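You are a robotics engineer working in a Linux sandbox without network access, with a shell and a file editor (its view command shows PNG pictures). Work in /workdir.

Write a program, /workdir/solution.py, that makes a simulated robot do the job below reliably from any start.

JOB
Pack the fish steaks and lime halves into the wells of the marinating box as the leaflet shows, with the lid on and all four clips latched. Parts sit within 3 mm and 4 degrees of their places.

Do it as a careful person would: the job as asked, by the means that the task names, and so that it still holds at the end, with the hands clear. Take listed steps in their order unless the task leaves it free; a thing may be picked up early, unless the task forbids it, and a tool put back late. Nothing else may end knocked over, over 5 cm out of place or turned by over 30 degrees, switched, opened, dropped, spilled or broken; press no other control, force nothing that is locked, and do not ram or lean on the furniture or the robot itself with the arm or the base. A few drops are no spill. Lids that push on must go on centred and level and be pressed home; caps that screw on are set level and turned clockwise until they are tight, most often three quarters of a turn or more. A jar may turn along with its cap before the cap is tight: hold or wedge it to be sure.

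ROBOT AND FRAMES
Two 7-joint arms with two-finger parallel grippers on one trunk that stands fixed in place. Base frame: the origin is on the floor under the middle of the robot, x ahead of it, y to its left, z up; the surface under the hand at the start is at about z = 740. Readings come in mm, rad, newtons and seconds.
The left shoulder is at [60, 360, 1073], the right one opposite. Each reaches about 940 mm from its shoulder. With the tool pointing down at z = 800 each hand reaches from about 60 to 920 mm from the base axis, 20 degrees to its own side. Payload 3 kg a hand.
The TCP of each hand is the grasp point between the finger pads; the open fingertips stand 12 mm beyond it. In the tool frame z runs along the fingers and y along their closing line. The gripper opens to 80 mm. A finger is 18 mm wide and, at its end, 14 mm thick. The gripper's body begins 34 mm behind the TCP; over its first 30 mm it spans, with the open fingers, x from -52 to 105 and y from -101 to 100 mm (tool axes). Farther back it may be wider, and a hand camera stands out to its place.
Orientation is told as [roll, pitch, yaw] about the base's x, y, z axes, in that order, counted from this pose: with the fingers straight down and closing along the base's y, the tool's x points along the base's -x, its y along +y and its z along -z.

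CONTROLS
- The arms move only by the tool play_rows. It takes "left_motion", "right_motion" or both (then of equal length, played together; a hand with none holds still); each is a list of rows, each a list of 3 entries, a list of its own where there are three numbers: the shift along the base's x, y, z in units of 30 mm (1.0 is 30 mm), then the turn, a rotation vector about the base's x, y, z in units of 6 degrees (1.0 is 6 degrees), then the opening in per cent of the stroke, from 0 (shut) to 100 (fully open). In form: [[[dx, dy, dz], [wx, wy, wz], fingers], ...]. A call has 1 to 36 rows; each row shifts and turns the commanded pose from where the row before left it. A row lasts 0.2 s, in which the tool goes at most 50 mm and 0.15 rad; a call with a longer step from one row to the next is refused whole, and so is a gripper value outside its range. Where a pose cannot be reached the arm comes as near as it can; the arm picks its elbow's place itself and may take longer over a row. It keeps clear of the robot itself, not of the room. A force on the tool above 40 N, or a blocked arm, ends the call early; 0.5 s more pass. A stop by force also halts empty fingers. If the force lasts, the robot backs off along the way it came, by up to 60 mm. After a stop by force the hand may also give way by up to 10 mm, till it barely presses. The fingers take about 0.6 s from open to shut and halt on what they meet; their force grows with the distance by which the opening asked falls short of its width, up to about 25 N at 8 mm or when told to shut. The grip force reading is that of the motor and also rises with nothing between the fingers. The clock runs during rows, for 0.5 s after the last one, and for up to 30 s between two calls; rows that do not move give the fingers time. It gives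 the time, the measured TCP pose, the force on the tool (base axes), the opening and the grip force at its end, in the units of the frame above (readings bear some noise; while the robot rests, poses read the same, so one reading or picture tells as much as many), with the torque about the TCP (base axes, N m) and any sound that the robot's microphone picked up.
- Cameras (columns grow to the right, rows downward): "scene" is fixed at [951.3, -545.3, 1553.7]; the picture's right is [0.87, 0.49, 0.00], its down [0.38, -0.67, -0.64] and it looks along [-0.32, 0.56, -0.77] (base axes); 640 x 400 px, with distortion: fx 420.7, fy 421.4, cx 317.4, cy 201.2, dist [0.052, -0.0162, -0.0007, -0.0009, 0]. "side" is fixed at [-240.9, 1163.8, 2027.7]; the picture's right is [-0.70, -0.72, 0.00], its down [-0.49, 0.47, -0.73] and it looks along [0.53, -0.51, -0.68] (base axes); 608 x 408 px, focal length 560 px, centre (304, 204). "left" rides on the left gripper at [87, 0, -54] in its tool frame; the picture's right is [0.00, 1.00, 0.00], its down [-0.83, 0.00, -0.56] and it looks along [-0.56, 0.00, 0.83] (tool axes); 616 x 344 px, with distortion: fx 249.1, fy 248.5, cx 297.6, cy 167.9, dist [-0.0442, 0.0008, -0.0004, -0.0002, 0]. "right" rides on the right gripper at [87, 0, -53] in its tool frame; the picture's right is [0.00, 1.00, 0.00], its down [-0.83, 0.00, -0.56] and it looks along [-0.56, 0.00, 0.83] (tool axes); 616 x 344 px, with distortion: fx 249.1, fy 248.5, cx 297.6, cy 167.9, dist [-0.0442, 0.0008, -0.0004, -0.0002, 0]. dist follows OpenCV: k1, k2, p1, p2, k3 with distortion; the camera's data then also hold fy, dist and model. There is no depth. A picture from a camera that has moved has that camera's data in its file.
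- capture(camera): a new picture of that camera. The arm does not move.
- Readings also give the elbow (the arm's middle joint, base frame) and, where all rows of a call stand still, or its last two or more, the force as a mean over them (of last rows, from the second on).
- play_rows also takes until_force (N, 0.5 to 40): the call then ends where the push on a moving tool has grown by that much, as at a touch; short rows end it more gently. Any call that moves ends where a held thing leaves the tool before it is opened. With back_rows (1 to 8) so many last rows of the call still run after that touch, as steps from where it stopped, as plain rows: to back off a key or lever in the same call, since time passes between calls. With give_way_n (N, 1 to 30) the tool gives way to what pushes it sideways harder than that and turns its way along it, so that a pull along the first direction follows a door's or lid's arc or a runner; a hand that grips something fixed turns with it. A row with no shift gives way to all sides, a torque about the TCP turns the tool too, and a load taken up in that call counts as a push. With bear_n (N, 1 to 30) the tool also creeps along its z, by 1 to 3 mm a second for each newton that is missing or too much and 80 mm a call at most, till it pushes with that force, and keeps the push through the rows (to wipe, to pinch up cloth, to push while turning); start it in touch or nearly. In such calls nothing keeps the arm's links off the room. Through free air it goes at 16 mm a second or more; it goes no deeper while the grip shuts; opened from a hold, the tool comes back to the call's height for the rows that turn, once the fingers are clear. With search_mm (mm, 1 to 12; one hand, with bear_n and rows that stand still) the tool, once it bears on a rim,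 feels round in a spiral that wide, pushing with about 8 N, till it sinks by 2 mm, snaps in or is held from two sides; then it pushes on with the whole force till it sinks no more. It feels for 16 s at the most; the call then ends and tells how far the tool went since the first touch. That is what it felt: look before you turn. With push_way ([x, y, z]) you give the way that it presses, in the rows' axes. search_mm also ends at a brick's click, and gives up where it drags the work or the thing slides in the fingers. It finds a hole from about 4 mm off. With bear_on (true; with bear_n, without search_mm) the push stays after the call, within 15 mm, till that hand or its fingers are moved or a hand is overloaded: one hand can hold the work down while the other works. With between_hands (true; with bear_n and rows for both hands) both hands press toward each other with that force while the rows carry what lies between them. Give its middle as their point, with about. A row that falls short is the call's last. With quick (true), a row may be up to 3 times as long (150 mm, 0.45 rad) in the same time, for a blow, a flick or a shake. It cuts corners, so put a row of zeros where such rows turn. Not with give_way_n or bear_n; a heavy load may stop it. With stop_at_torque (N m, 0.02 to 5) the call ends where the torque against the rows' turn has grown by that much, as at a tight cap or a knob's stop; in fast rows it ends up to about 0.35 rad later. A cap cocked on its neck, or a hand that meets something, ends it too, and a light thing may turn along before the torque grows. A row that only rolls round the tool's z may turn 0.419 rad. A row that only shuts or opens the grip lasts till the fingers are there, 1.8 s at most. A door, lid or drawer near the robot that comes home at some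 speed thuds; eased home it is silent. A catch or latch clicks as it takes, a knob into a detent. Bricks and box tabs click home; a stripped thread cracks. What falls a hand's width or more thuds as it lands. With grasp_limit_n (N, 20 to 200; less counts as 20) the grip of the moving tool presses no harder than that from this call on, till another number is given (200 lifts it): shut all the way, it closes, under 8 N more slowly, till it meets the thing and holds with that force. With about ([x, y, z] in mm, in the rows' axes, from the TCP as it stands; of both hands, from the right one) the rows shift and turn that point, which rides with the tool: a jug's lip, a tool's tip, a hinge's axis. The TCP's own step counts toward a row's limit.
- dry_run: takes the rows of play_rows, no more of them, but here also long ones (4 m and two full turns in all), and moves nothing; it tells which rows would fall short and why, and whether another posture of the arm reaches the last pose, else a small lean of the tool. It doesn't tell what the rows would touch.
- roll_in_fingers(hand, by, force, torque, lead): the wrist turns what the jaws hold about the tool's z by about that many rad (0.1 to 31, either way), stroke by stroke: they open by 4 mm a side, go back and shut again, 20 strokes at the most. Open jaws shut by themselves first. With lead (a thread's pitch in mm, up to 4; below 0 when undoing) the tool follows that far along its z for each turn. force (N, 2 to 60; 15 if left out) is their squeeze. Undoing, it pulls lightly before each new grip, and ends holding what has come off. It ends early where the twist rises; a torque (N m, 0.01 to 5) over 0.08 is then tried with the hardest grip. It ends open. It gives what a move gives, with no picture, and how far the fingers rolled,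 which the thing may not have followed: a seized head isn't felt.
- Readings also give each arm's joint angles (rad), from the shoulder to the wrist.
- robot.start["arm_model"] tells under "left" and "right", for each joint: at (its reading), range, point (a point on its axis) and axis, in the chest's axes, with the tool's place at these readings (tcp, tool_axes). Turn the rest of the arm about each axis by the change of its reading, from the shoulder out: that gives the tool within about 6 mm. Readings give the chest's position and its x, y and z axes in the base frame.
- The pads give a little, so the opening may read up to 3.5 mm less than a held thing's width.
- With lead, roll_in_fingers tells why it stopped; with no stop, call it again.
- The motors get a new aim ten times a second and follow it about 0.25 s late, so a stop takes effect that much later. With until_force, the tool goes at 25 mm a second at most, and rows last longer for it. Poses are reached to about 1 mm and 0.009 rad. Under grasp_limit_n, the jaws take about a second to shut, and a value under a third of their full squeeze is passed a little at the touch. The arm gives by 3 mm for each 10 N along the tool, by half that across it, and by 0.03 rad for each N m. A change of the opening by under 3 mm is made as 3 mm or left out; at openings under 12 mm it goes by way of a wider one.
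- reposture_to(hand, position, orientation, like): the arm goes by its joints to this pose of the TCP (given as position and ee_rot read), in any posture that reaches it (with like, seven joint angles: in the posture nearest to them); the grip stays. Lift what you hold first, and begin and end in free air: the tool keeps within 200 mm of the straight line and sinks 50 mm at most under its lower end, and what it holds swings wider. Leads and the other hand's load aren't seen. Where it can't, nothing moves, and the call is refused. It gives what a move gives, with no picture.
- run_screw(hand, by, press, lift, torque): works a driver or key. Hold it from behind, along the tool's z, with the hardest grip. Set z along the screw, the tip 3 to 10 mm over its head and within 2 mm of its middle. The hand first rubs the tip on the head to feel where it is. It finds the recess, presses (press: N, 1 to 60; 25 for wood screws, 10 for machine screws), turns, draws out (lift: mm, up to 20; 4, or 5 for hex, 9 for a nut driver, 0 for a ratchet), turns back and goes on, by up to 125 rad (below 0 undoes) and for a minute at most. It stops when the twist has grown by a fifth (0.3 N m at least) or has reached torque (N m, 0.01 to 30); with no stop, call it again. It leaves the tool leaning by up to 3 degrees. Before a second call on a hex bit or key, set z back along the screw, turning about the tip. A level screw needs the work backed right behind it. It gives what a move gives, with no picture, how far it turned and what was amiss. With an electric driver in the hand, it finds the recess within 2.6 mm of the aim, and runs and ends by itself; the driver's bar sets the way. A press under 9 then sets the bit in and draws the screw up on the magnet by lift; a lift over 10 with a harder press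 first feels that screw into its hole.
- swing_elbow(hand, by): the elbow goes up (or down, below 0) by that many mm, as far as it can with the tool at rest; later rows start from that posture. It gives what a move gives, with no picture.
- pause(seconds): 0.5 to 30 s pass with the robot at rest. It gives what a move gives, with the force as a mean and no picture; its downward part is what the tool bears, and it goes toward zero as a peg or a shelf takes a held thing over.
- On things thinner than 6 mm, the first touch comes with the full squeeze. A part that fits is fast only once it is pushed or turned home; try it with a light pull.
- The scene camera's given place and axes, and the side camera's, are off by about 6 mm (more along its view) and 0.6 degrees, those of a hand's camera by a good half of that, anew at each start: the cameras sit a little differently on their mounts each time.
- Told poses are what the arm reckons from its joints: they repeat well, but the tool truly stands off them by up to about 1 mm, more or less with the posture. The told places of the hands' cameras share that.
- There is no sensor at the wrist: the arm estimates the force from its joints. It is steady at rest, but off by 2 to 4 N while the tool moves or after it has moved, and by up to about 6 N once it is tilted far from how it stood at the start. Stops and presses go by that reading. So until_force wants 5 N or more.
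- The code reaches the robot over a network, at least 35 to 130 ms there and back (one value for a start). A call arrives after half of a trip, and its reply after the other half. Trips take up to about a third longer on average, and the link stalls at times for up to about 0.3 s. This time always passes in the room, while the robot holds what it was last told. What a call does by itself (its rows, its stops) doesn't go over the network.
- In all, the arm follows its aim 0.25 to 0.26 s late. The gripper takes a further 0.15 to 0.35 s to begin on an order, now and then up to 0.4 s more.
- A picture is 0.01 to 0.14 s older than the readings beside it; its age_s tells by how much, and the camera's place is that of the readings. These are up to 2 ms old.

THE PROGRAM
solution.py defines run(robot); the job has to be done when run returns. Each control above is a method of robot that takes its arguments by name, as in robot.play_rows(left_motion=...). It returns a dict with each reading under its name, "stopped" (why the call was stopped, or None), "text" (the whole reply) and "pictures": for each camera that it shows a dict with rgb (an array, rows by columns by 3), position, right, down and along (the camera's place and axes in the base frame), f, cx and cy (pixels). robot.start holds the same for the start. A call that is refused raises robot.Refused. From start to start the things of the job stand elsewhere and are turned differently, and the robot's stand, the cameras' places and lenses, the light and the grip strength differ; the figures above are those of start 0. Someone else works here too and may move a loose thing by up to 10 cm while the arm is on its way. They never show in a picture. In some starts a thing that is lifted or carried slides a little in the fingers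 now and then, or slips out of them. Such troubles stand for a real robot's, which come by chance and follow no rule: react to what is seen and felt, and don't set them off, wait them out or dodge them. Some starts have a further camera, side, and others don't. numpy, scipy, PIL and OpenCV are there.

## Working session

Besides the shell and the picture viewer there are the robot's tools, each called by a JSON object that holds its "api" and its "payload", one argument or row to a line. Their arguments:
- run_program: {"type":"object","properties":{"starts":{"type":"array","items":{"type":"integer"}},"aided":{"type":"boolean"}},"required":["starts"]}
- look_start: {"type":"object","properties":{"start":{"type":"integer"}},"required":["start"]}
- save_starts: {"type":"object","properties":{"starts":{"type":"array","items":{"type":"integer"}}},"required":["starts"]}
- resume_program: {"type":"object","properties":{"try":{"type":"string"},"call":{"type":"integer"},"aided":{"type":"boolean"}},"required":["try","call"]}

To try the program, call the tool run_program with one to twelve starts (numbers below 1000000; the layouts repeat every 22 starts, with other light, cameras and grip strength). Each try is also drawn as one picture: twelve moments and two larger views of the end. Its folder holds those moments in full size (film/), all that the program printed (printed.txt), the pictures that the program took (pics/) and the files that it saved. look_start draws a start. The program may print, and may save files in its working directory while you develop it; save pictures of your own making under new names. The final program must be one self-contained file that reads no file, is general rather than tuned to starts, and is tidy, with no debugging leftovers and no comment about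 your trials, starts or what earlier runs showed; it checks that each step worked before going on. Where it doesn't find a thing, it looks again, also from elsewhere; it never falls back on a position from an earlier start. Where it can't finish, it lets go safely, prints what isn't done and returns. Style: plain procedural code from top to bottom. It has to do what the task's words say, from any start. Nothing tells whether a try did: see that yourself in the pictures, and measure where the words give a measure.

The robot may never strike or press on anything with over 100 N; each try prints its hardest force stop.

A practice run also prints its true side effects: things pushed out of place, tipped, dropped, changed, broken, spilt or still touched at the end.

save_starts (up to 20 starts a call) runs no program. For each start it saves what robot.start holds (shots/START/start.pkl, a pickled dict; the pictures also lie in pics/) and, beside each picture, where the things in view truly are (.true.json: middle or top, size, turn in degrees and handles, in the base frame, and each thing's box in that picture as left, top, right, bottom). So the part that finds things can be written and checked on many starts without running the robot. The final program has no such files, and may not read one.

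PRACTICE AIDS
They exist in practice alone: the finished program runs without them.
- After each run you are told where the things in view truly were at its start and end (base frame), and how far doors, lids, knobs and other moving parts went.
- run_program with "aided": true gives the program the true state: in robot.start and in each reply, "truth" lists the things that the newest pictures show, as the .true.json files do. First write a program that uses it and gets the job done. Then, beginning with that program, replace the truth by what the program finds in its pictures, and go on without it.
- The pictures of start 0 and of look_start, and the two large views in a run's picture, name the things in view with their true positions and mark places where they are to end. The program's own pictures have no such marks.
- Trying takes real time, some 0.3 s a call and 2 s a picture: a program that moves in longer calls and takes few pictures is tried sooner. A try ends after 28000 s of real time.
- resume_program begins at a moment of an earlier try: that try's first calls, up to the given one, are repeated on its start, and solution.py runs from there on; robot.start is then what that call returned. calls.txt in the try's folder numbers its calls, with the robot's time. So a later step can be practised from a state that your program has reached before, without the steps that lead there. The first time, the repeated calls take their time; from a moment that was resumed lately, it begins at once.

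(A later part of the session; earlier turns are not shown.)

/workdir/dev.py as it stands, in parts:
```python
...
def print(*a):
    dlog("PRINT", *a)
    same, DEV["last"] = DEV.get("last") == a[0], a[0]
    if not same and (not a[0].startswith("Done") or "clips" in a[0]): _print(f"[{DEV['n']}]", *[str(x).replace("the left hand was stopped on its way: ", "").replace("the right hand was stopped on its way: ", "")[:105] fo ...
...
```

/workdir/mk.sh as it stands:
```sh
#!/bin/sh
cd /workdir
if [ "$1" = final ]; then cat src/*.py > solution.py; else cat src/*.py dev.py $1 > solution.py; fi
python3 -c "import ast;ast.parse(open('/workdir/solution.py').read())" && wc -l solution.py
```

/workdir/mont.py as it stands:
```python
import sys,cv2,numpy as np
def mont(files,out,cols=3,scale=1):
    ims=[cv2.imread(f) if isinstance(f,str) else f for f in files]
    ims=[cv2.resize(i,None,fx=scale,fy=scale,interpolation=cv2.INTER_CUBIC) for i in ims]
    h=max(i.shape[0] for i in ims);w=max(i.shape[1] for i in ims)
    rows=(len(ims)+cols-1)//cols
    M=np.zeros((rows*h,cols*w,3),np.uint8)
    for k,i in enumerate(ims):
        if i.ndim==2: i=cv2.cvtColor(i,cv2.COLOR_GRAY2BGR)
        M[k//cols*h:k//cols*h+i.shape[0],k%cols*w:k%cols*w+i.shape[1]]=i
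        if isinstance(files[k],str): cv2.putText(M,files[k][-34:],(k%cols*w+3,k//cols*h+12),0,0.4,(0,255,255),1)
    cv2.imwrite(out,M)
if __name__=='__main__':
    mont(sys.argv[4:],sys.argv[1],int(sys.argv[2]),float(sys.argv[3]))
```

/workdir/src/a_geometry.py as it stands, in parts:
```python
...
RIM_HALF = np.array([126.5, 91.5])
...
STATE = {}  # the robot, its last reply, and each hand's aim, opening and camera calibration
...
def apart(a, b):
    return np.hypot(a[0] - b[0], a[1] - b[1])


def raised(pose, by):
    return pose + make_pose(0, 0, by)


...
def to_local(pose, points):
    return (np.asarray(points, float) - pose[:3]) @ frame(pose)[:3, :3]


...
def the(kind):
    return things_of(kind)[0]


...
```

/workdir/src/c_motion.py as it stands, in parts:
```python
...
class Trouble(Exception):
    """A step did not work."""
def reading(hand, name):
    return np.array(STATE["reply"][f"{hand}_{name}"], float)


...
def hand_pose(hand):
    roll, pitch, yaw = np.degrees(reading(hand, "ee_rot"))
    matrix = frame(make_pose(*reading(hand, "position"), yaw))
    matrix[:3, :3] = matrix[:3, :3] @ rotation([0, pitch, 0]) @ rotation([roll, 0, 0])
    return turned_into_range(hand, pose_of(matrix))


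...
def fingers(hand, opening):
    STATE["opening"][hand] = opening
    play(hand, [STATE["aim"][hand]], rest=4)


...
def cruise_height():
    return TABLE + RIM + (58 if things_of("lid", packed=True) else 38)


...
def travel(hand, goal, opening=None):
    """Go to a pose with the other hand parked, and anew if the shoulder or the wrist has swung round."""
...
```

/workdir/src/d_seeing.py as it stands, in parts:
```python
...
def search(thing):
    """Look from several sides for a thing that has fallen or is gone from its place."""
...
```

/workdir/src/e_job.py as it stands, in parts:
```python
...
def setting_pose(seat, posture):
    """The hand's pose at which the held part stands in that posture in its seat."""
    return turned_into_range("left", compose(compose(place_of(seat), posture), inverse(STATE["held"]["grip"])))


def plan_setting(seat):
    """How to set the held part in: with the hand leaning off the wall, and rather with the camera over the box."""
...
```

{"api": "run_program", "payload": {
  "starts": [52,55,59],
  "aided": true
}}

```text
start 52: the program ran to its end; ended at 1029 s after 478 calls; force stops 0; side effects: none; picture: runs/043_start52/film.png
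truly, at the start (base frame, mm): steel marinating box middle [758.0, 126.0, 773.0], turned -108.0 degrees; white upper deck middle [568.0, 438.0, 755.0], turned 86.0 degrees; clear box lid middle [781.0, 431.0, 756.0], turned -92.0 degrees; turmeric rubbed fish steak middle [510.0, -152.0, 751.0], turned 78.0 degrees; turmeric rubbed fish steak middle [538.0, -366.0, 750.0], turned 79.0 degrees; turmeric rubbed fish steak middle [654.0, -169.0, 751.0], turned 111.0 degrees; turmeric rubbed fish steak middle [634.0, -301.0, 751.0], turned 97.0 degrees; turmeric rubbed fish steak middle [775.0, -164.0, 751.0], turned 8.0 degrees; turmeric rubbed fish steak middle [769.0, -286.0, 751.0], turned -162.0 degrees; turmeric rubbed fish steak middle [911.0, -165.0, 749.0], turned 114.0 degrees; turmeric rubbed fish steak middle [779.0, -379.0, 749.0], turned -10.0 degrees; lime half middle [508.0, 146.0, 754.0], turned -83.0 degrees; lime half middle [517.0, 79.0, 754.0], turned -83.0 degrees; front box clip middle [642.0, 163.0, 781.0], turned to 70.0 degrees (shut 0.0, open 70.0); small steel dish middle [512.0, 113.0, 744.0], turned -83.0 degrees; steel fish board middle [655.0, -226.0, 741.0], turned -88.0 degrees
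truly, at the end (base frame, mm): steel marinating box middle [758.0, 126.0, 773.0], turned -108.0 degrees; white upper deck middle [758.0, 127.0, 787.0], turned 73.0 degrees; clear box lid middle [781.0, 431.0, 756.0], turned -92.0 degrees; turmeric rubbed fish steak middle [740.0, 210.0, 755.0], turned -108.0 degrees; turmeric rubbed fish steak middle [695.0, 69.0, 755.0], turned 72.0 degrees; turmeric rubbed fish steak middle [775.0, 43.0, 755.0], turned 73.0 degrees; turmeric rubbed fish steak middle [775.0, -164.0, 751.0], turned 8.0 degrees; turmeric rubbed fish steak middle [769.0, -286.0, 751.0], turned -162.0 degrees; turmeric rubbed fish steak middle [911.0, -165.0, 749.0], turned 114.0 degrees; turmeric rubbed fish steak middle [779.0, -379.0, 749.0], turned -10.0 degrees; lime half middle [645.0, 138.0, 750.0], turned -177.0 degrees; lime half middle [705.0, 144.0, 786.0], turned 42.0 degrees
truly, parts that move: front box clip turns from 0 (shut) to 70 (open) degrees: 70 at the start, 70 to 70 on the way, 70 at the end; right box clip turns from 0 (shut) to 70 (open) degrees: 70 at the start, 70 to 70 on the way, 70 at the end; back box clip turns from 0 (shut) to 70 (open) degrees: 70 at the start, 70 to 70 on the way, 70 at the end; left box clip turns from 0 (shut) to 70 (open) degrees: 70 at the start, 70 to 70 on the way, 70 at the end
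[99] Trouble with the lower steaks: INJECTED at [ -7 -23]
[250] Trouble with the deck: INJECTED at [ 92 107]
[312] Trouble with the lime halves: INJECTED at [-17 112]
[350] Trouble with the lime halves: the lime lies out of reach
[397] Trouble with the lime halves: INJECTED at [-36 102]
[466] Trouble with the lime halves: the lime lies out of reach
[476] Giving up: too many troubles with the lime halves. Not done: the lime halves, the upper steaks, the lid,

start 55: the program ran to its end; ended at 1699 s after 871 calls; force stops 0; side effects: none; picture: runs/043_start55/film.png
truly, at the start (base frame, mm): steel marinating box middle [646.0, 192.0, 773.0], turned -23.0 degrees; white upper deck middle [472.0, 512.0, 755.0], turned -91.0 degrees; clear box lid middle [832.0, 526.0, 756.0], turned 69.0 degrees; turmeric rubbed fish steak middle [423.0, -131.0, 751.0], turned -174.0 degrees; turmeric rubbed fish steak middle [378.0, -254.0, 750.0], turned 81.0 degrees; turmeric rubbed fish steak middle [517.0, 6.0, 750.0], turned 1.0 degrees; turmeric rubbed fish steak middle [520.0, -180.0, 751.0], turned -98.0 degrees; turmeric rubbed fish steak middle [677.0, -300.0, 749.0], turned 155.0 degrees; turmeric rubbed fish steak middle [600.0, -181.0, 751.0], turned -95.0 degrees; turmeric rubbed fish steak middle [715.0, -6.0, 751.0], turned 77.0 degrees; turmeric rubbed fish steak middle [768.0, -124.0, 749.0], turned -117.0 degrees; lime half middle [439.0, 176.0, 754.0], turned -90.0 degrees; lime half middle [439.0, 108.0, 754.0], turned -90.0 degrees; left box clip middle [501.0, 253.0, 781.0], turned to 70.0 degrees (shut 0.0, open 70.0); front box clip middle [599.0, 80.0, 781.0], turned to 70.0 degrees (shut 0.0, open 70.0); back box clip middle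 [693.0, 304.0, 781.0], turned to 70.0 degrees (shut 0.0, open 70.0)
truly, at the end (base frame, mm): steel marinating box middle [646.0, 190.0, 773.0], turned -23.0 degrees; white upper deck middle [645.0, 190.0, 787.0], turned -23.0 degrees; clear box lid middle [646.0, 190.0, 816.0], turned 157.0 degrees; turmeric rubbed fish steak middle [596.0, 259.0, 755.0], turned 156.0 degrees; turmeric rubbed fish steak middle [729.0, 201.0, 785.0], turned 156.0 degrees; turmeric rubbed fish steak middle [561.0, 180.0, 755.0], turned -24.0 degrees; turmeric rubbed fish steak middle [698.0, 123.0, 755.0], turned -22.0 degrees; turmeric rubbed fish steak middle [595.0, 257.0, 785.0], turned 158.0 degrees; turmeric rubbed fish steak middle [730.0, 202.0, 755.0], turned -22.0 degrees; turmeric rubbed fish steak middle [562.0, 180.0, 785.0], turned 157.0 degrees; turmeric rubbed fish steak middle [695.0, 123.0, 785.0], turned -23.0 degrees; lime half middle [626.0, 138.0, 786.0], turned -160.0 degrees; lime half middle [667.0, 241.0, 786.0], turned 77.0 degrees
truly, parts that move: left box clip turns from 0 (shut) to 70 (open) degrees: 70 at the start, 0 to 70 on the way, 0 at the end; front box clip turns from 0 (shut) to 70 (open) degrees: 70 at the start, 0 to 70 on the way, 0 at the end; back box clip turns from 0 (shut) to 70 (open) degrees: 70 at the start, 0.1 to 70 on the way, 0.1 at the end; right box clip turns from 0 (shut) to 70 (open) degrees: 70 at the start, 0 to 70 on the way, 0 at the end
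[90] Trouble with the lower steaks: stopped in row 7 (left hand): the held thing left the tool; the commanded 
[207] Trouble with the deck: INJECTED at [106 -93]
[259] Trouble with the lime halves: INJECTED at [58 68]
[293] Trouble with the lime halves: INJECTED at [49 87]
[408] Trouble with the upper steaks: INJECTED at [ 74 123]
[431] Trouble with the upper steaks: stopped in row 15 (right hand): the held thing left the tool; the commande
[459] Trouble with the upper steaks: INJECTED at [28 67]
[536] Trouble with the upper steaks: stopped in row 6 (left hand): the held thing left the tool; the commanded 
[562] Trouble with the upper steaks: stopped in row 13 (left hand): the held thing left the tool; the commanded
[729] Trouble with the lid: INJECTED at [  0 -10]
[869] Done: the clips

start 59: the program ran to its end; ended at 881 s after 406 calls; force stops 1, the hardest at 50 N; side effects: none; picture: runs/043_start59/film.png
truly, at the start (base frame, mm): steel marinating box middle [619.0, 197.0, 773.0], turned 104.0 degrees; white upper deck middle [498.0, 620.0, 755.0], turned -99.0 degrees; clear box lid middle [768.0, 522.0, 756.0], turned 173.0 degrees; turmeric rubbed fish steak middle [442.0, -63.0, 751.0], turned -89.0 degrees; turmeric rubbed fish steak middle [432.0, -171.0, 751.0], turned -99.0 degrees; turmeric rubbed fish steak middle [551.0, -88.0, 751.0], turned 13.0 degrees; turmeric rubbed fish steak middle [512.0, -178.0, 751.0], turned -103.0 degrees; turmeric rubbed fish steak middle [716.0, -90.0, 751.0], turned -79.0 degrees; turmeric rubbed fish steak middle [725.0, -180.0, 751.0], turned 160.0 degrees; turmeric rubbed fish steak middle [502.0, -260.0, 750.0], turned 178.0 degrees; turmeric rubbed fish steak middle [702.0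, -279.0, 750.0], turned 106.0 degrees; lime half middle [417.0, 198.0, 754.0], turned -94.0 degrees; lime half middle [412.0, 130.0, 754.0], turned -94.0 degrees; steel fish board middle [557.0, -127.0, 741.0], turned -95.0 degrees; right box clip middle [581.0, 349.0, 781.0], turned to 70.0 degrees (shut 0.0, open 70.0); front box clip middle [737.0, 226.0, 781.0], turned to 70.0 degrees (shut 0.0, open 70.0)
truly, at the end (base frame, mm): steel marinating box middle [619.0, 197.0, 773.0], turned 104.0 degrees; white upper deck middle [618.0, 198.0, 787.0], turned -76.0 degrees; clear box lid middle [768.0, 522.0, 756.0], turned 173.0 degrees; turmeric rubbed fish steak middle [595.0, 115.0, 755.0], turned -77.0 degrees; turmeric rubbed fish steak middle [561.0, 257.0, 755.0], turned -76.0 degrees; turmeric rubbed fish steak middle [642.0, 279.0, 755.0], turned -75.0 degrees; turmeric rubbed fish steak middle [679.0, 136.0, 755.0], turned -76.0 degrees; turmeric rubbed fish steak middle [716.0, -90.0, 751.0], turned -79.0 degrees; turmeric rubbed fish steak middle [725.0, -180.0, 751.0], turned 160.0 degrees; turmeric rubbed fish steak middle [502.0, -260.0, 750.0], turned 178.0 degrees; turmeric rubbed fish steak middle [702.0, -279.0, 750.0], turned 106.0 degrees; lime half middle [510.0, 176.0, 750.0], turned -144.0 degrees; lime half middle [518.0, 144.0, 753.0], turned 167.0 degrees; right box clip middle [581.0, 349.0, 781.0], turned to 70.0 degrees (shut 0.0, open 70.0)
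truly, parts that move: right box clip turns from 0 (shut) to 70 (open) degrees: 70 at the start, 70 to 70 on the way, 70 at the end; front box clip turns from 0 (shut) to 70 (open) degrees: 70 at the start, 70 to 70 on the way, 70 at the end; left box clip turns from 0 (shut) to 70 (open) degrees: 70 at the start, 70 to 70 on the way, 70 at the end; back box clip turns from 0 (shut) to 70 (open) degrees: 70 at the start, 70 to 70 on the way, 70 at the end
[99] Trouble with the lower steaks: INJECTED at [ 0 -3]
[229] Trouble with the deck: INJECTED at [142   5]
[293] Trouble with the lime halves: INJECTED at [ 18 111]
[333] Trouble with the lime halves: INJECTED at [ -6 112]
[359] Trouble with the lime halves: stopped in row 6 (left hand): the force on the tool passed its limit at 50 
[384] Trouble with the lime halves: the lime lies out of reach
[404] Giving up: too many troubles with the lime halves. Not done: the lime halves, the upper steaks, the lid,
```

```bash
cd /workdir; cat > dr2.py <<'E'
from off import *
import re
n=0
for f in sorted(glob.glob('runs/0*/log.txt')):
    if int(f[5:8])<20: continue
    L=open(f).read().split('\n'); n+=sum('   fingers squeeze' in l and 'fingers squeeze' not in p for p,l in zip(L,L[1:])); box=None; op=0
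    for i,l in enumerate(L):
        m=re.match(r'\[\d+\] fit \w+ box \[(.*?)\]',l)
        if m: box=np.array(m[1].split(),float)
        m=re.match(r'\[(\d+)\]    (\w+) (\w+) (.) (\d+) \[(.*?)\].* op ([\d.]+).* t ([\d.]+)(.*)',l)
        if m:
            if m[3]=='squeeze': op=float(m[7]); t0=float(m[8]); p0=np.array(m[6].split(','),float)
            if 'left the tool' in m[9] and m[2]=='move':
                p=np.array(m[6].split(','),float); row=re.search(r'row (\d+)',m[9])[1]
                print(f[5:16],m[1],m[3],m[4],f"row {row}/{m[5]} op {op:.0f} dt {float(m[8])-t0:.0f} from {apart(p,p0):.0f} local",to_local(box,p).astype(int))
print('picks',n)
E
python3 dr2.py
```

```text
020_start22 303 pick l row 6/7 op 47 dt 2 from 0 local [-365  -56  100]
020_start30 136 travel r row 7/14 op 46 dt 4 from 109 local [-432   94  103]
020_start30 213 pick l row 5/7 op 46 dt 1 from 0 local [-338   58   77]
020_start30 354 pick r row 5/8 op 47 dt 1 from 0 local [-273 -104   74]
020_start30 476 travel r row 11/16 op 47 dt 5 from 241 local [-353   35  104]
021_start23 50 travel l row 28/35 op 46 dt 8 from 363 local [ 18  33 103]
021_start23 518 travel l row 6/20 op 28 dt 4 from 88 local [239 207 104]
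021_start24 270 pick l row 5/7 op 46 dt 2 from 0 local [-186 -429   79]
021_start24 404 pick l row 6/8 op 46 dt 2 from 1 local [   8 -216   78]
021_start38 297 pick l row 5/8 op 52 dt 1 from 1 local [ -71 -159   71]
021_start39 259 travel r row 6/11 op 47 dt 4 from 78 local [-436   31  104]
023_start38 100 pick l row 5/7 op 47 dt 1 from 1 local [ -49 -283   88]
024_start39 264 pick l row 5/7 op 47 dt 2 from 1 local [-422   41   75]
024_start42 80 pick l row 5/7 op 46 dt 2 from 1 local [-293  117   87]
025_start25 350 pick l row 6/7 op 46 dt 2 from 0 local [  -1 -202   99]
025_start27 116 pick l row 7/7 op 46 dt 2 from 1 local [-240  -50  104]
025_start27 323 pick l row 6/7 op 46 dt 2 from 0 local [-362  -41   89]
025_start28 118 fly l row 14/16 op 46 dt 5 from 297 local [-72  38 103]
025_start28 534 pick r row 6/7 op 46 dt 2 from 1 local [-305   34   90]
025_start28 600 pick r row 7/8 op 71 dt 2 from 1 local [-223 -157   94]
025_start28 748 fly l row 7/25 op 46 dt 4 from 53 local [-222   12  104]
025_start29 296 pick l row 7/7 op 46 dt 2 from 1 local [-274 -244  104]
025_start29 344 pick l row 3/7 op 55 dt 2 from 0 local [ -84 -194   57]
025_start38 356 fly l row 8/15 op 47 dt 4 from 163 local [  7 -98 103]
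025_start38 483 pick l row 6/7 op 47 dt 2 from 0 local [ -20 -365   90]
027_start44 234 fly l row 8/15 op 18 dt 4 from 155 local [ 58  88 103]
027_start45 160 pick l row 7/7 op 46 dt 2 from 0 local [-338 -164  103]
028_start37 157 fly r row 7/10 op 47 dt 4 from 80 local [-336  207   93]
029_start22 297 fly l row 10/23 op 46 dt 4 from 195 local [-176  -13  103]
029_start24 98 fly l row 23/25 op 46 dt 7 from 552 local [ 73 -40 103]
029_start24 162 fly l row 5/17 op 46 dt 4 from 82 local [ -50 -282  105]
029_start24 397 pick l row 5/8 op 46 dt 2 from 0 local [-193 -136   76]
029_start30 107 pick r row 7/7 op 47 dt 2 from 0 local [-314    8  104]
037_start44 283 pick l row 4/7 op 18 dt 1 from 0 local [148 215  71]
041_start47 371 fly r row 15/15 op 45 dt 6 from 165 local [   0 -203   46]
041_start50 315 pick r row 5/7 op 46 dt 2 from 0 local [-344  -16   86]
042_start63 54 fly l row 18/20 op 45 dt 6 from 396 local [ 73  39 104]
042_start63 128 hover_over l row 11/14 op 45 dt 10 from 300 local [-73  39  49]
043_start55 90 fly l row 7/18 op 46 dt 4 from 116 local [ 78 267 103]
043_start55 431 fly r row 15/15 op 46 dt 6 from 15 local [-151  166   45]
043_start55 536 fly l row 6/29 op 46 dt 4 from 59 local [-80 305 104]
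043_start55 562 fly l row 13/27 op 46 dt 5 from 196 local [-12 153 104]
picks 1025
```

```bash
cd /workdir && cat > inj2.py <<'E'

RNG = np.random.default_rng(int(time.time()))
DONE = set()
_hover_over = hover_over
def hover_over(seat, height):
    key = tuple(seat["pose"][:3])
    if seat["kind"] == "steak" and key not in DONE:
        DONE.add(key)
        goal = setting_pose(seat, plan_setting(seat)); goal = raised(goal, cruise_height() - goal[2])
        d = RNG.uniform(-25, 45)
        travel("left", next(p for p in np.linspace(STATE["aim"]["left"], goal, 200) if (abs(to_local(the("box")["pose"], p[:3])[:2]) - RIM_HALF).max() < d))
        op = STATE["opening"]["left"]; fingers("left", reading("left", "opening") + 6); fingers("left", op)
        raise Trouble(f"INJECTED at {to_local(the('box')['pose'], hand_pose('left')[:3])[:2].astype(int)}")
    return _hover_over(seat, height)
_steps = leaflet_steps
def leaflet_steps():
    return [s for s in _steps() if "steaks" in s[0] or "deck" in s[0]]
E
./mk.sh inj2.py
```

```text
1666 solution.py
```

{"api": "run_program", "payload": {
  "starts": [53,54,57,58],
  "aided": true
}}

```text
start 53: the program ran to its end; ended at 553 s after 253 calls; force stops 0; side effects: none; picture: runs/044_start53/film.png
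truly, at the start (base frame, mm): steel marinating box middle [742.0, 191.0, 773.0], turned -168.0 degrees; white upper deck middle [604.0, 485.0, 755.0], turned -173.0 degrees; clear box lid middle [859.0, 515.0, 756.0], turned -95.0 degrees; turmeric rubbed fish steak middle [711.0, -2.0, 749.0], turned 128.0 degrees; turmeric rubbed fish steak middle [517.0, -189.0, 751.0], turned -70.0 degrees; turmeric rubbed fish steak middle [686.0, -311.0, 750.0], turned -154.0 degrees; turmeric rubbed fish steak middle [607.0, -82.0, 751.0], turned -151.0 degrees; turmeric rubbed fish steak middle [783.0, -184.0, 751.0], turned 61.0 degrees; turmeric rubbed fish steak middle [578.0, -304.0, 750.0], turned -22.0 degrees; turmeric rubbed fish steak middle [888.0, -167.0, 749.0], turned 166.0 degrees; turmeric rubbed fish steak middle [791.0, -298.0, 751.0], turned 163.0 degrees; lime half middle [528.0, 137.0, 754.0], turned -100.0 degrees; lime half middle [516.0, 70.0, 754.0], turned -100.0 degrees; right box clip middle [588.0, 159.0, 781.0], turned to 70.0 degrees (shut 0.0, open 70.0); front box clip middle [717.0, 310.0, 781.0], turned to 70.0 degrees (shut 0.0, open 70.0); steel fish board middle [660.0, -175.0, 741.0], turned -90.0 degrees
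truly, at the end (base frame, mm): steel marinating box middle [742.0, 191.0, 773.0], turned -168.0 degrees; white upper deck middle [604.0, 485.0, 755.0], turned -173.0 degrees; clear box lid middle [859.0, 515.0, 756.0], turned -95.0 degrees; turmeric rubbed fish steak middle [713.0, -5.0, 749.0], turned 129.0 degrees; turmeric rubbed fish steak middle [728.0, 57.0, 765.0], turned 74.0 degrees; turmeric rubbed fish steak middle [686.0, -311.0, 750.0], turned -154.0 degrees; turmeric rubbed fish steak middle [805.0, 249.0, 755.0], turned -168.0 degrees; turmeric rubbed fish steak middle [783.0, -184.0, 751.0], turned 61.0 degrees; turmeric rubbed fish steak middle [578.0, -304.0, 750.0], turned -22.0 degrees; turmeric rubbed fish steak middle [888.0, -167.0, 749.0], turned 166.0 degrees; turmeric rubbed fish steak middle [791.0, -298.0, 751.0], turned 163.0 degrees; lime half middle [528.0, 137.0, 754.0], turned -100.0 degrees; lime half middle [516.0, 70.0, 754.0], turned -100.0 degrees
truly, parts that move: right box clip turns from 0 (shut) to 70 (open) degrees: 70 at the start, 70 to 70 on the way, 70 at the end; front box clip turns from 0 (shut) to 70 (open) degrees: 70 at the start, 70 to 70 on the way, 70 at the end; back box clip turns from 0 (shut) to 70 (open) degrees: 70 at the start, 70 to 70 on the way, 70 at the end; left box clip turns from 0 (shut) to 70 (open) degrees: 70 at the start, 70 to 70 on the way, 70 at the end
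[56] Trouble with the lower steaks: INJECTED at [ -72 -116]
[84] Trouble with the lower steaks: the fingertips felt nothing to slide
[177] Trouble with the lower steaks: INJECTED at [ -24 -114]
[204] Trouble with the lower steaks: the fingertips felt nothing to slide
[249] Giving up: too many troubles with the lower steaks. Not done: the lower steaks, the deck, the upper steak

start 54: the program ran to its end; ended at 727 s after 341 calls; force stops 0; side effects: none; picture: runs/044_start54/film.png
truly, at the start (base frame, mm): steel marinating box middle [695.0, 225.0, 773.0], turned -107.0 degrees; white upper deck middle [564.0, 573.0, 755.0], turned -98.0 degrees; clear box lid middle [824.0, 601.0, 756.0], turned -92.0 degrees; turmeric rubbed fish steak middle [521.0, -207.0, 751.0], turned 115.0 degrees; turmeric rubbed fish steak middle [435.0, -247.0, 750.0], turned 82.0 degrees; turmeric rubbed fish steak middle [666.0, -287.0, 749.0], turned 136.0 degrees; turmeric rubbed fish steak middle [628.0, -106.0, 751.0], turned -125.0 degrees; turmeric rubbed fish steak middle [795.0, -38.0, 750.0], turned -106.0 degrees; turmeric rubbed fish steak middle [903.0, -132.0, 749.0], turned -87.0 degrees; turmeric rubbed fish steak middle [716.0, -14.0, 751.0], turned 81.0 degrees; turmeric rubbed fish steak middle [511.0, -99.0, 751.0], turned -90.0 degrees; lime half middle [510.0, 132.0, 754.0], turned -92.0 degrees; lime half middle [507.0, 64.0, 754.0], turned -92.0 degrees; steel fish board middle [610.0, -125.0, 741.0], turned -90.0 degrees; front box clip middle [578.0, 261.0, 781.0], turned to 70.0 degrees (shut 0.0, open 70.0); right box clip middle [649.0, 75.0, 781.0], turned to 70.0 degrees (shut 0.0, open 70.0)
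truly, at the end (base frame, mm): steel marinating box middle [695.0, 225.0, 773.0], turned -107.0 degrees; white upper deck middle [564.0, 573.0, 755.0], turned -98.0 degrees; clear box lid middle [824.0, 601.0, 756.0], turned -92.0 degrees; turmeric rubbed fish steak middle [676.0, 308.0, 755.0], turned -106.0 degrees; turmeric rubbed fish steak middle [634.0, 192.0, 759.0], turned -109.0 degrees; turmeric rubbed fish steak middle [666.0, -287.0, 749.0], turned 136.0 degrees; turmeric rubbed fish steak middle [756.0, 283.0, 755.0], turned -107.0 degrees; turmeric rubbed fish steak middle [795.0, -38.0, 750.0], turned -106.0 degrees; turmeric rubbed fish steak middle [903.0, -132.0, 749.0], turned -87.0 degrees; turmeric rubbed fish steak middle [480.0, 239.0, 749.0], turned -167.0 degrees; turmeric rubbed fish steak middle [587.0, 86.0, 749.0], turned -17.0 degrees; lime half middle [510.0, 132.0, 754.0], turned -92.0 degrees; lime half middle [507.0, 64.0, 754.0], turned -92.0 degrees; left box clip middle [740.0, 375.0, 781.0], turned to 70.0 degrees (shut 0.0, open 70.0)
truly, parts that move: front box clip turns from 0 (shut) to 70 (open) degrees: 70 at the start, 70 to 70 on the way, 70 at the end; right box clip turns from 0 (shut) to 70 (open) degrees: 70 at the start, 70 to 70 on the way, 70 at the end; left box clip turns from 0 (shut) to 70 (open) degrees: 70 at the start, 70 to 70 on the way, 70 at the end; back box clip turns from 0 (shut) to 70 (open) degrees: 70 at the start, 70 to 70 on the way, 70 at the end
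[54] Trouble with the lower steaks: INJECTED at [-165   63]
[100] Trouble with the lower steaks: INJECTED at [-126  -36]
[186] Trouble with the lower steaks: INJECTED at [-112   48]
[246] Trouble with the lower steaks: stopped in row 14 (left hand): the force on the tool changed by as much as
[268] Trouble with the lower steaks: stopped in row 15 (left hand): the force on the tool changed by as much as
[289] Trouble with the lower steaks: stopped in row 14 (left hand): the force on the tool changed by as much as
[333] Trouble with the lower steaks: stopped in row 15 (left hand): the force on the tool changed by as much as
[333] Giving up: too many troubles with the lower steaks. Not done: the lower steaks, the deck, the upper steak

start 57: the program ran to its end; ended at 800 s after 378 calls; force stops 0; side effects: none; picture: runs/044_start57/film.png
truly, at the start (base frame, mm): steel marinating box middle [630.0, 151.0, 773.0], turned -114.0 degrees; white upper deck middle [530.0, 506.0, 755.0], turned -88.0 degrees; clear box lid middle [850.0, 503.0, 756.0], turned 78.0 degrees; turmeric rubbed fish steak middle [396.0, -108.0, 751.0], turned 126.0 degrees; turmeric rubbed fish steak middle [504.0, -308.0, 750.0], turned 113.0 degrees; turmeric rubbed fish steak middle [505.0, -77.0, 751.0], turned 46.0 degrees; turmeric rubbed fish steak middle [398.0, -357.0, 749.0], turned 92.0 degrees; turmeric rubbed fish steak middle [798.0, -308.0, 749.0], turned 40.0 degrees; turmeric rubbed fish steak middle [600.0, -231.0, 751.0], turned -95.0 degrees; turmeric rubbed fish steak middle [667.0, -81.0, 751.0], turned 63.0 degrees; turmeric rubbed fish steak middle [595.0, -337.0, 749.0], turned 64.0 degrees; lime half middle [424.0, 101.0, 754.0],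 turned -95.0 degrees; lime half middle [418.0, 34.0, 754.0], turned -95.0 degrees; front box clip middle [518.0, 201.0, 781.0], turned to 70.0 degrees (shut 0.0, open 70.0); small steel dish middle [421.0, 68.0, 744.0], turned -95.0 degrees; right box clip middle [566.0, 8.0, 781.0], turned to 70.0 degrees (shut 0.0, open 70.0)
truly, at the end (base frame, mm): steel marinating box middle [630.0, 151.0, 773.0], turned -114.0 degrees; white upper deck middle [530.0, 506.0, 755.0], turned -88.0 degrees; clear box lid middle [850.0, 503.0, 756.0], turned 78.0 degrees; turmeric rubbed fish steak middle [621.0, 236.0, 755.0], turned -114.0 degrees; turmeric rubbed fish steak middle [504.0, -309.0, 750.0], turned 113.0 degrees; turmeric rubbed fish steak middle [699.0, 200.0, 755.0], turned 66.0 degrees; turmeric rubbed fish steak middle [559.0, 109.0, 755.0], turned 61.0 degrees; turmeric rubbed fish steak middle [798.0, -308.0, 749.0], turned 40.0 degrees; turmeric rubbed fish steak middle [590.0, 60.0, 767.0], turned 170.0 degrees; turmeric rubbed fish steak middle [632.0, 101.0, 761.0], turned -91.0 degrees; turmeric rubbed fish steak middle [595.0, -337.0, 749.0], turned 64.0 degrees; lime half middle [424.0, 101.0, 754.0], turned -95.0 degrees; lime half middle [418.0, 34.0, 754.0], turned -95.0 degrees
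truly, parts that move: front box clip turns from 0 (shut) to 70 (open) degrees: 70 at the start, 70 to 70 on the way, 70 at the end; right box clip turns from 0 (shut) to 70 (open) degrees: 70 at the start, 70 to 70 on the way, 70 at the end; left box clip turns from 0 (shut) to 70 (open) degrees: 70 at the start, 70 to 70 on the way, 70 at the end; back box clip turns from 0 (shut) to 70 (open) degrees: 70 at the start, 70 to 70 on the way, 70 at the end
[55] Trouble with the lower steaks: INJECTED at [-114   72]
[111] Trouble with the lower steaks: INJECTED at [-170    5]
[176] Trouble with the lower steaks: INJECTED at [-122  -27]
[232] Trouble with the lower steaks: stopped in row 6 (left hand): the held thing left the tool; the commanded 
[301] Trouble with the lower steaks: INJECTED at [-124  -54]
[344] Trouble with the lower steaks: the fingers met something on the way to the steak
[374] Giving up: too many troubles with the lower steaks. Not done: the lower steaks, the deck, the upper steak

start 58: the program ran to its end; ended at 535 s after 262 calls; force stops 0; side effects: none; picture: runs/044_start58/film.png
truly, at the start (base frame, mm): steel marinating box middle [639.0, 269.0, 773.0], turned 93.0 degrees; white upper deck middle [551.0, 596.0, 755.0], turned -90.0 degrees; clear box lid middle [850.0, 618.0, 756.0], turned -51.0 degrees; turmeric rubbed fish steak middle [742.0, 56.0, 750.0], turned -158.0 degrees; turmeric rubbed fish steak middle [475.0, -42.0, 751.0], turned 122.0 degrees; turmeric rubbed fish steak middle [563.0, 4.0, 751.0], turned 81.0 degrees; turmeric rubbed fish steak middle [501.0, -267.0, 749.0], turned -179.0 degrees; turmeric rubbed fish steak middle [650.0, -18.0, 751.0], turned -81.0 degrees; turmeric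 rubbed fish steak middle [627.0, -209.0, 750.0], turned 53.0 degrees; turmeric rubbed fish steak middle [737.0, -146.0, 751.0], turned 10.0 degrees; turmeric rubbed fish steak middle [841.0, -77.0, 749.0], turned -80.0 degrees; lime half middle [477.0, 241.0, 754.0], turned -98.0 degrees; lime half middle [468.0, 174.0, 754.0], turned -98.0 degrees; back box clip middle [517.0, 261.0, 781.0], turned to 70.0 degrees (shut 0.0, open 70.0); right box clip middle [629.0, 425.0, 781.0], turned to 70.0 degrees (shut 0.0, open 70.0); small steel dish middle [473.0, 208.0, 744.0], turned -98.0 degrees
truly, at the end (base frame, mm): steel marinating box middle [639.0, 269.0, 773.0], turned 93.0 degrees; white upper deck middle [551.0, 596.0, 755.0], turned -90.0 degrees; clear box lid middle [850.0, 618.0, 756.0], turned -51.0 degrees; turmeric rubbed fish steak middle [742.0, 56.0, 750.0], turned -158.0 degrees; turmeric rubbed fish steak middle [591.0, 340.0, 755.0], turned -87.0 degrees; turmeric rubbed fish steak middle [676.0, 344.0, 755.0], turned -86.0 degrees; turmeric rubbed fish steak middle [700.0, 179.0, 774.0], turned 147.0 degrees; turmeric rubbed fish steak middle [602.0, 194.0, 755.0], turned 92.0 degrees; turmeric rubbed fish steak middle [627.0, -210.0, 750.0], turned 53.0 degrees; turmeric rubbed fish steak middle [737.0, -146.0, 751.0], turned 10.0 degrees; turmeric rubbed fish steak middle [841.0, -77.0, 749.0], turned -80.0 degrees; lime half middle [477.0, 241.0, 754.0], turned -98.0 degrees; lime half middle [468.0, 174.0, 754.0], turned -98.0 degrees; right box clip middle [629.0, 425.0, 781.0], turned to 70.0 degrees (shut 0.0, open 70.0)
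truly, parts that move: back box clip turns from 0 (shut) to 70 (open) degrees: 70 at the start, 70 to 70 on the way, 70 at the end; right box clip turns from 0 (shut) to 70 (open) degrees: 70 at the start, 70 to 70 on the way, 70 at the end; left box clip turns from 0 (shut) to 70 (open) degrees: 70 at the start, 70 to 70 on the way, 70 at the end; front box clip turns from 0 (shut) to 70 (open) degrees: 70 at the start, 70 to 70 on the way, 70 at the end
[62] Trouble with the lower steaks: INJECTED at [-166  131]
[109] Trouble with the lower steaks: INJECTED at [-126   37]
[170] Trouble with the lower steaks: INJECTED at [-113   33]
[244] Trouble with the lower steaks: INJECTED at [-103  -22]
[254] Trouble with the lower steaks: a steak stands on edge out of reach
[260] Giving up: too many troubles with the lower steaks. Not done: the lower steaks, the deck, the upper steak
```

```bash
cd /workdir && diff -r src src_bak42 && ./mk.sh final && wc -l solution.py && python3 chk.py; cat mk.sh; ls runs | tail -20
```

```text
1547 solution.py
1547 solution.py
unused set()
unused local fit {'unknown'}
#!/bin/sh
cd /workdir
if [ "$1" = final ]; then cat src/*.py > solution.py; else cat src/*.py dev.py $1 > solution.py; fi
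python3 -c "import ast;ast.parse(open('/workdir/solution.py').read())" && wc -l solution.py
038_start49
039_start46
040_start46
041_start46
041_start47
041_start49
041_start50
042_start51
042_start60
042_start61
042_start62
042_start63
042_start65
043_start52
043_start55
043_start59
044_start53
044_start54
044_start57
044_start58
```

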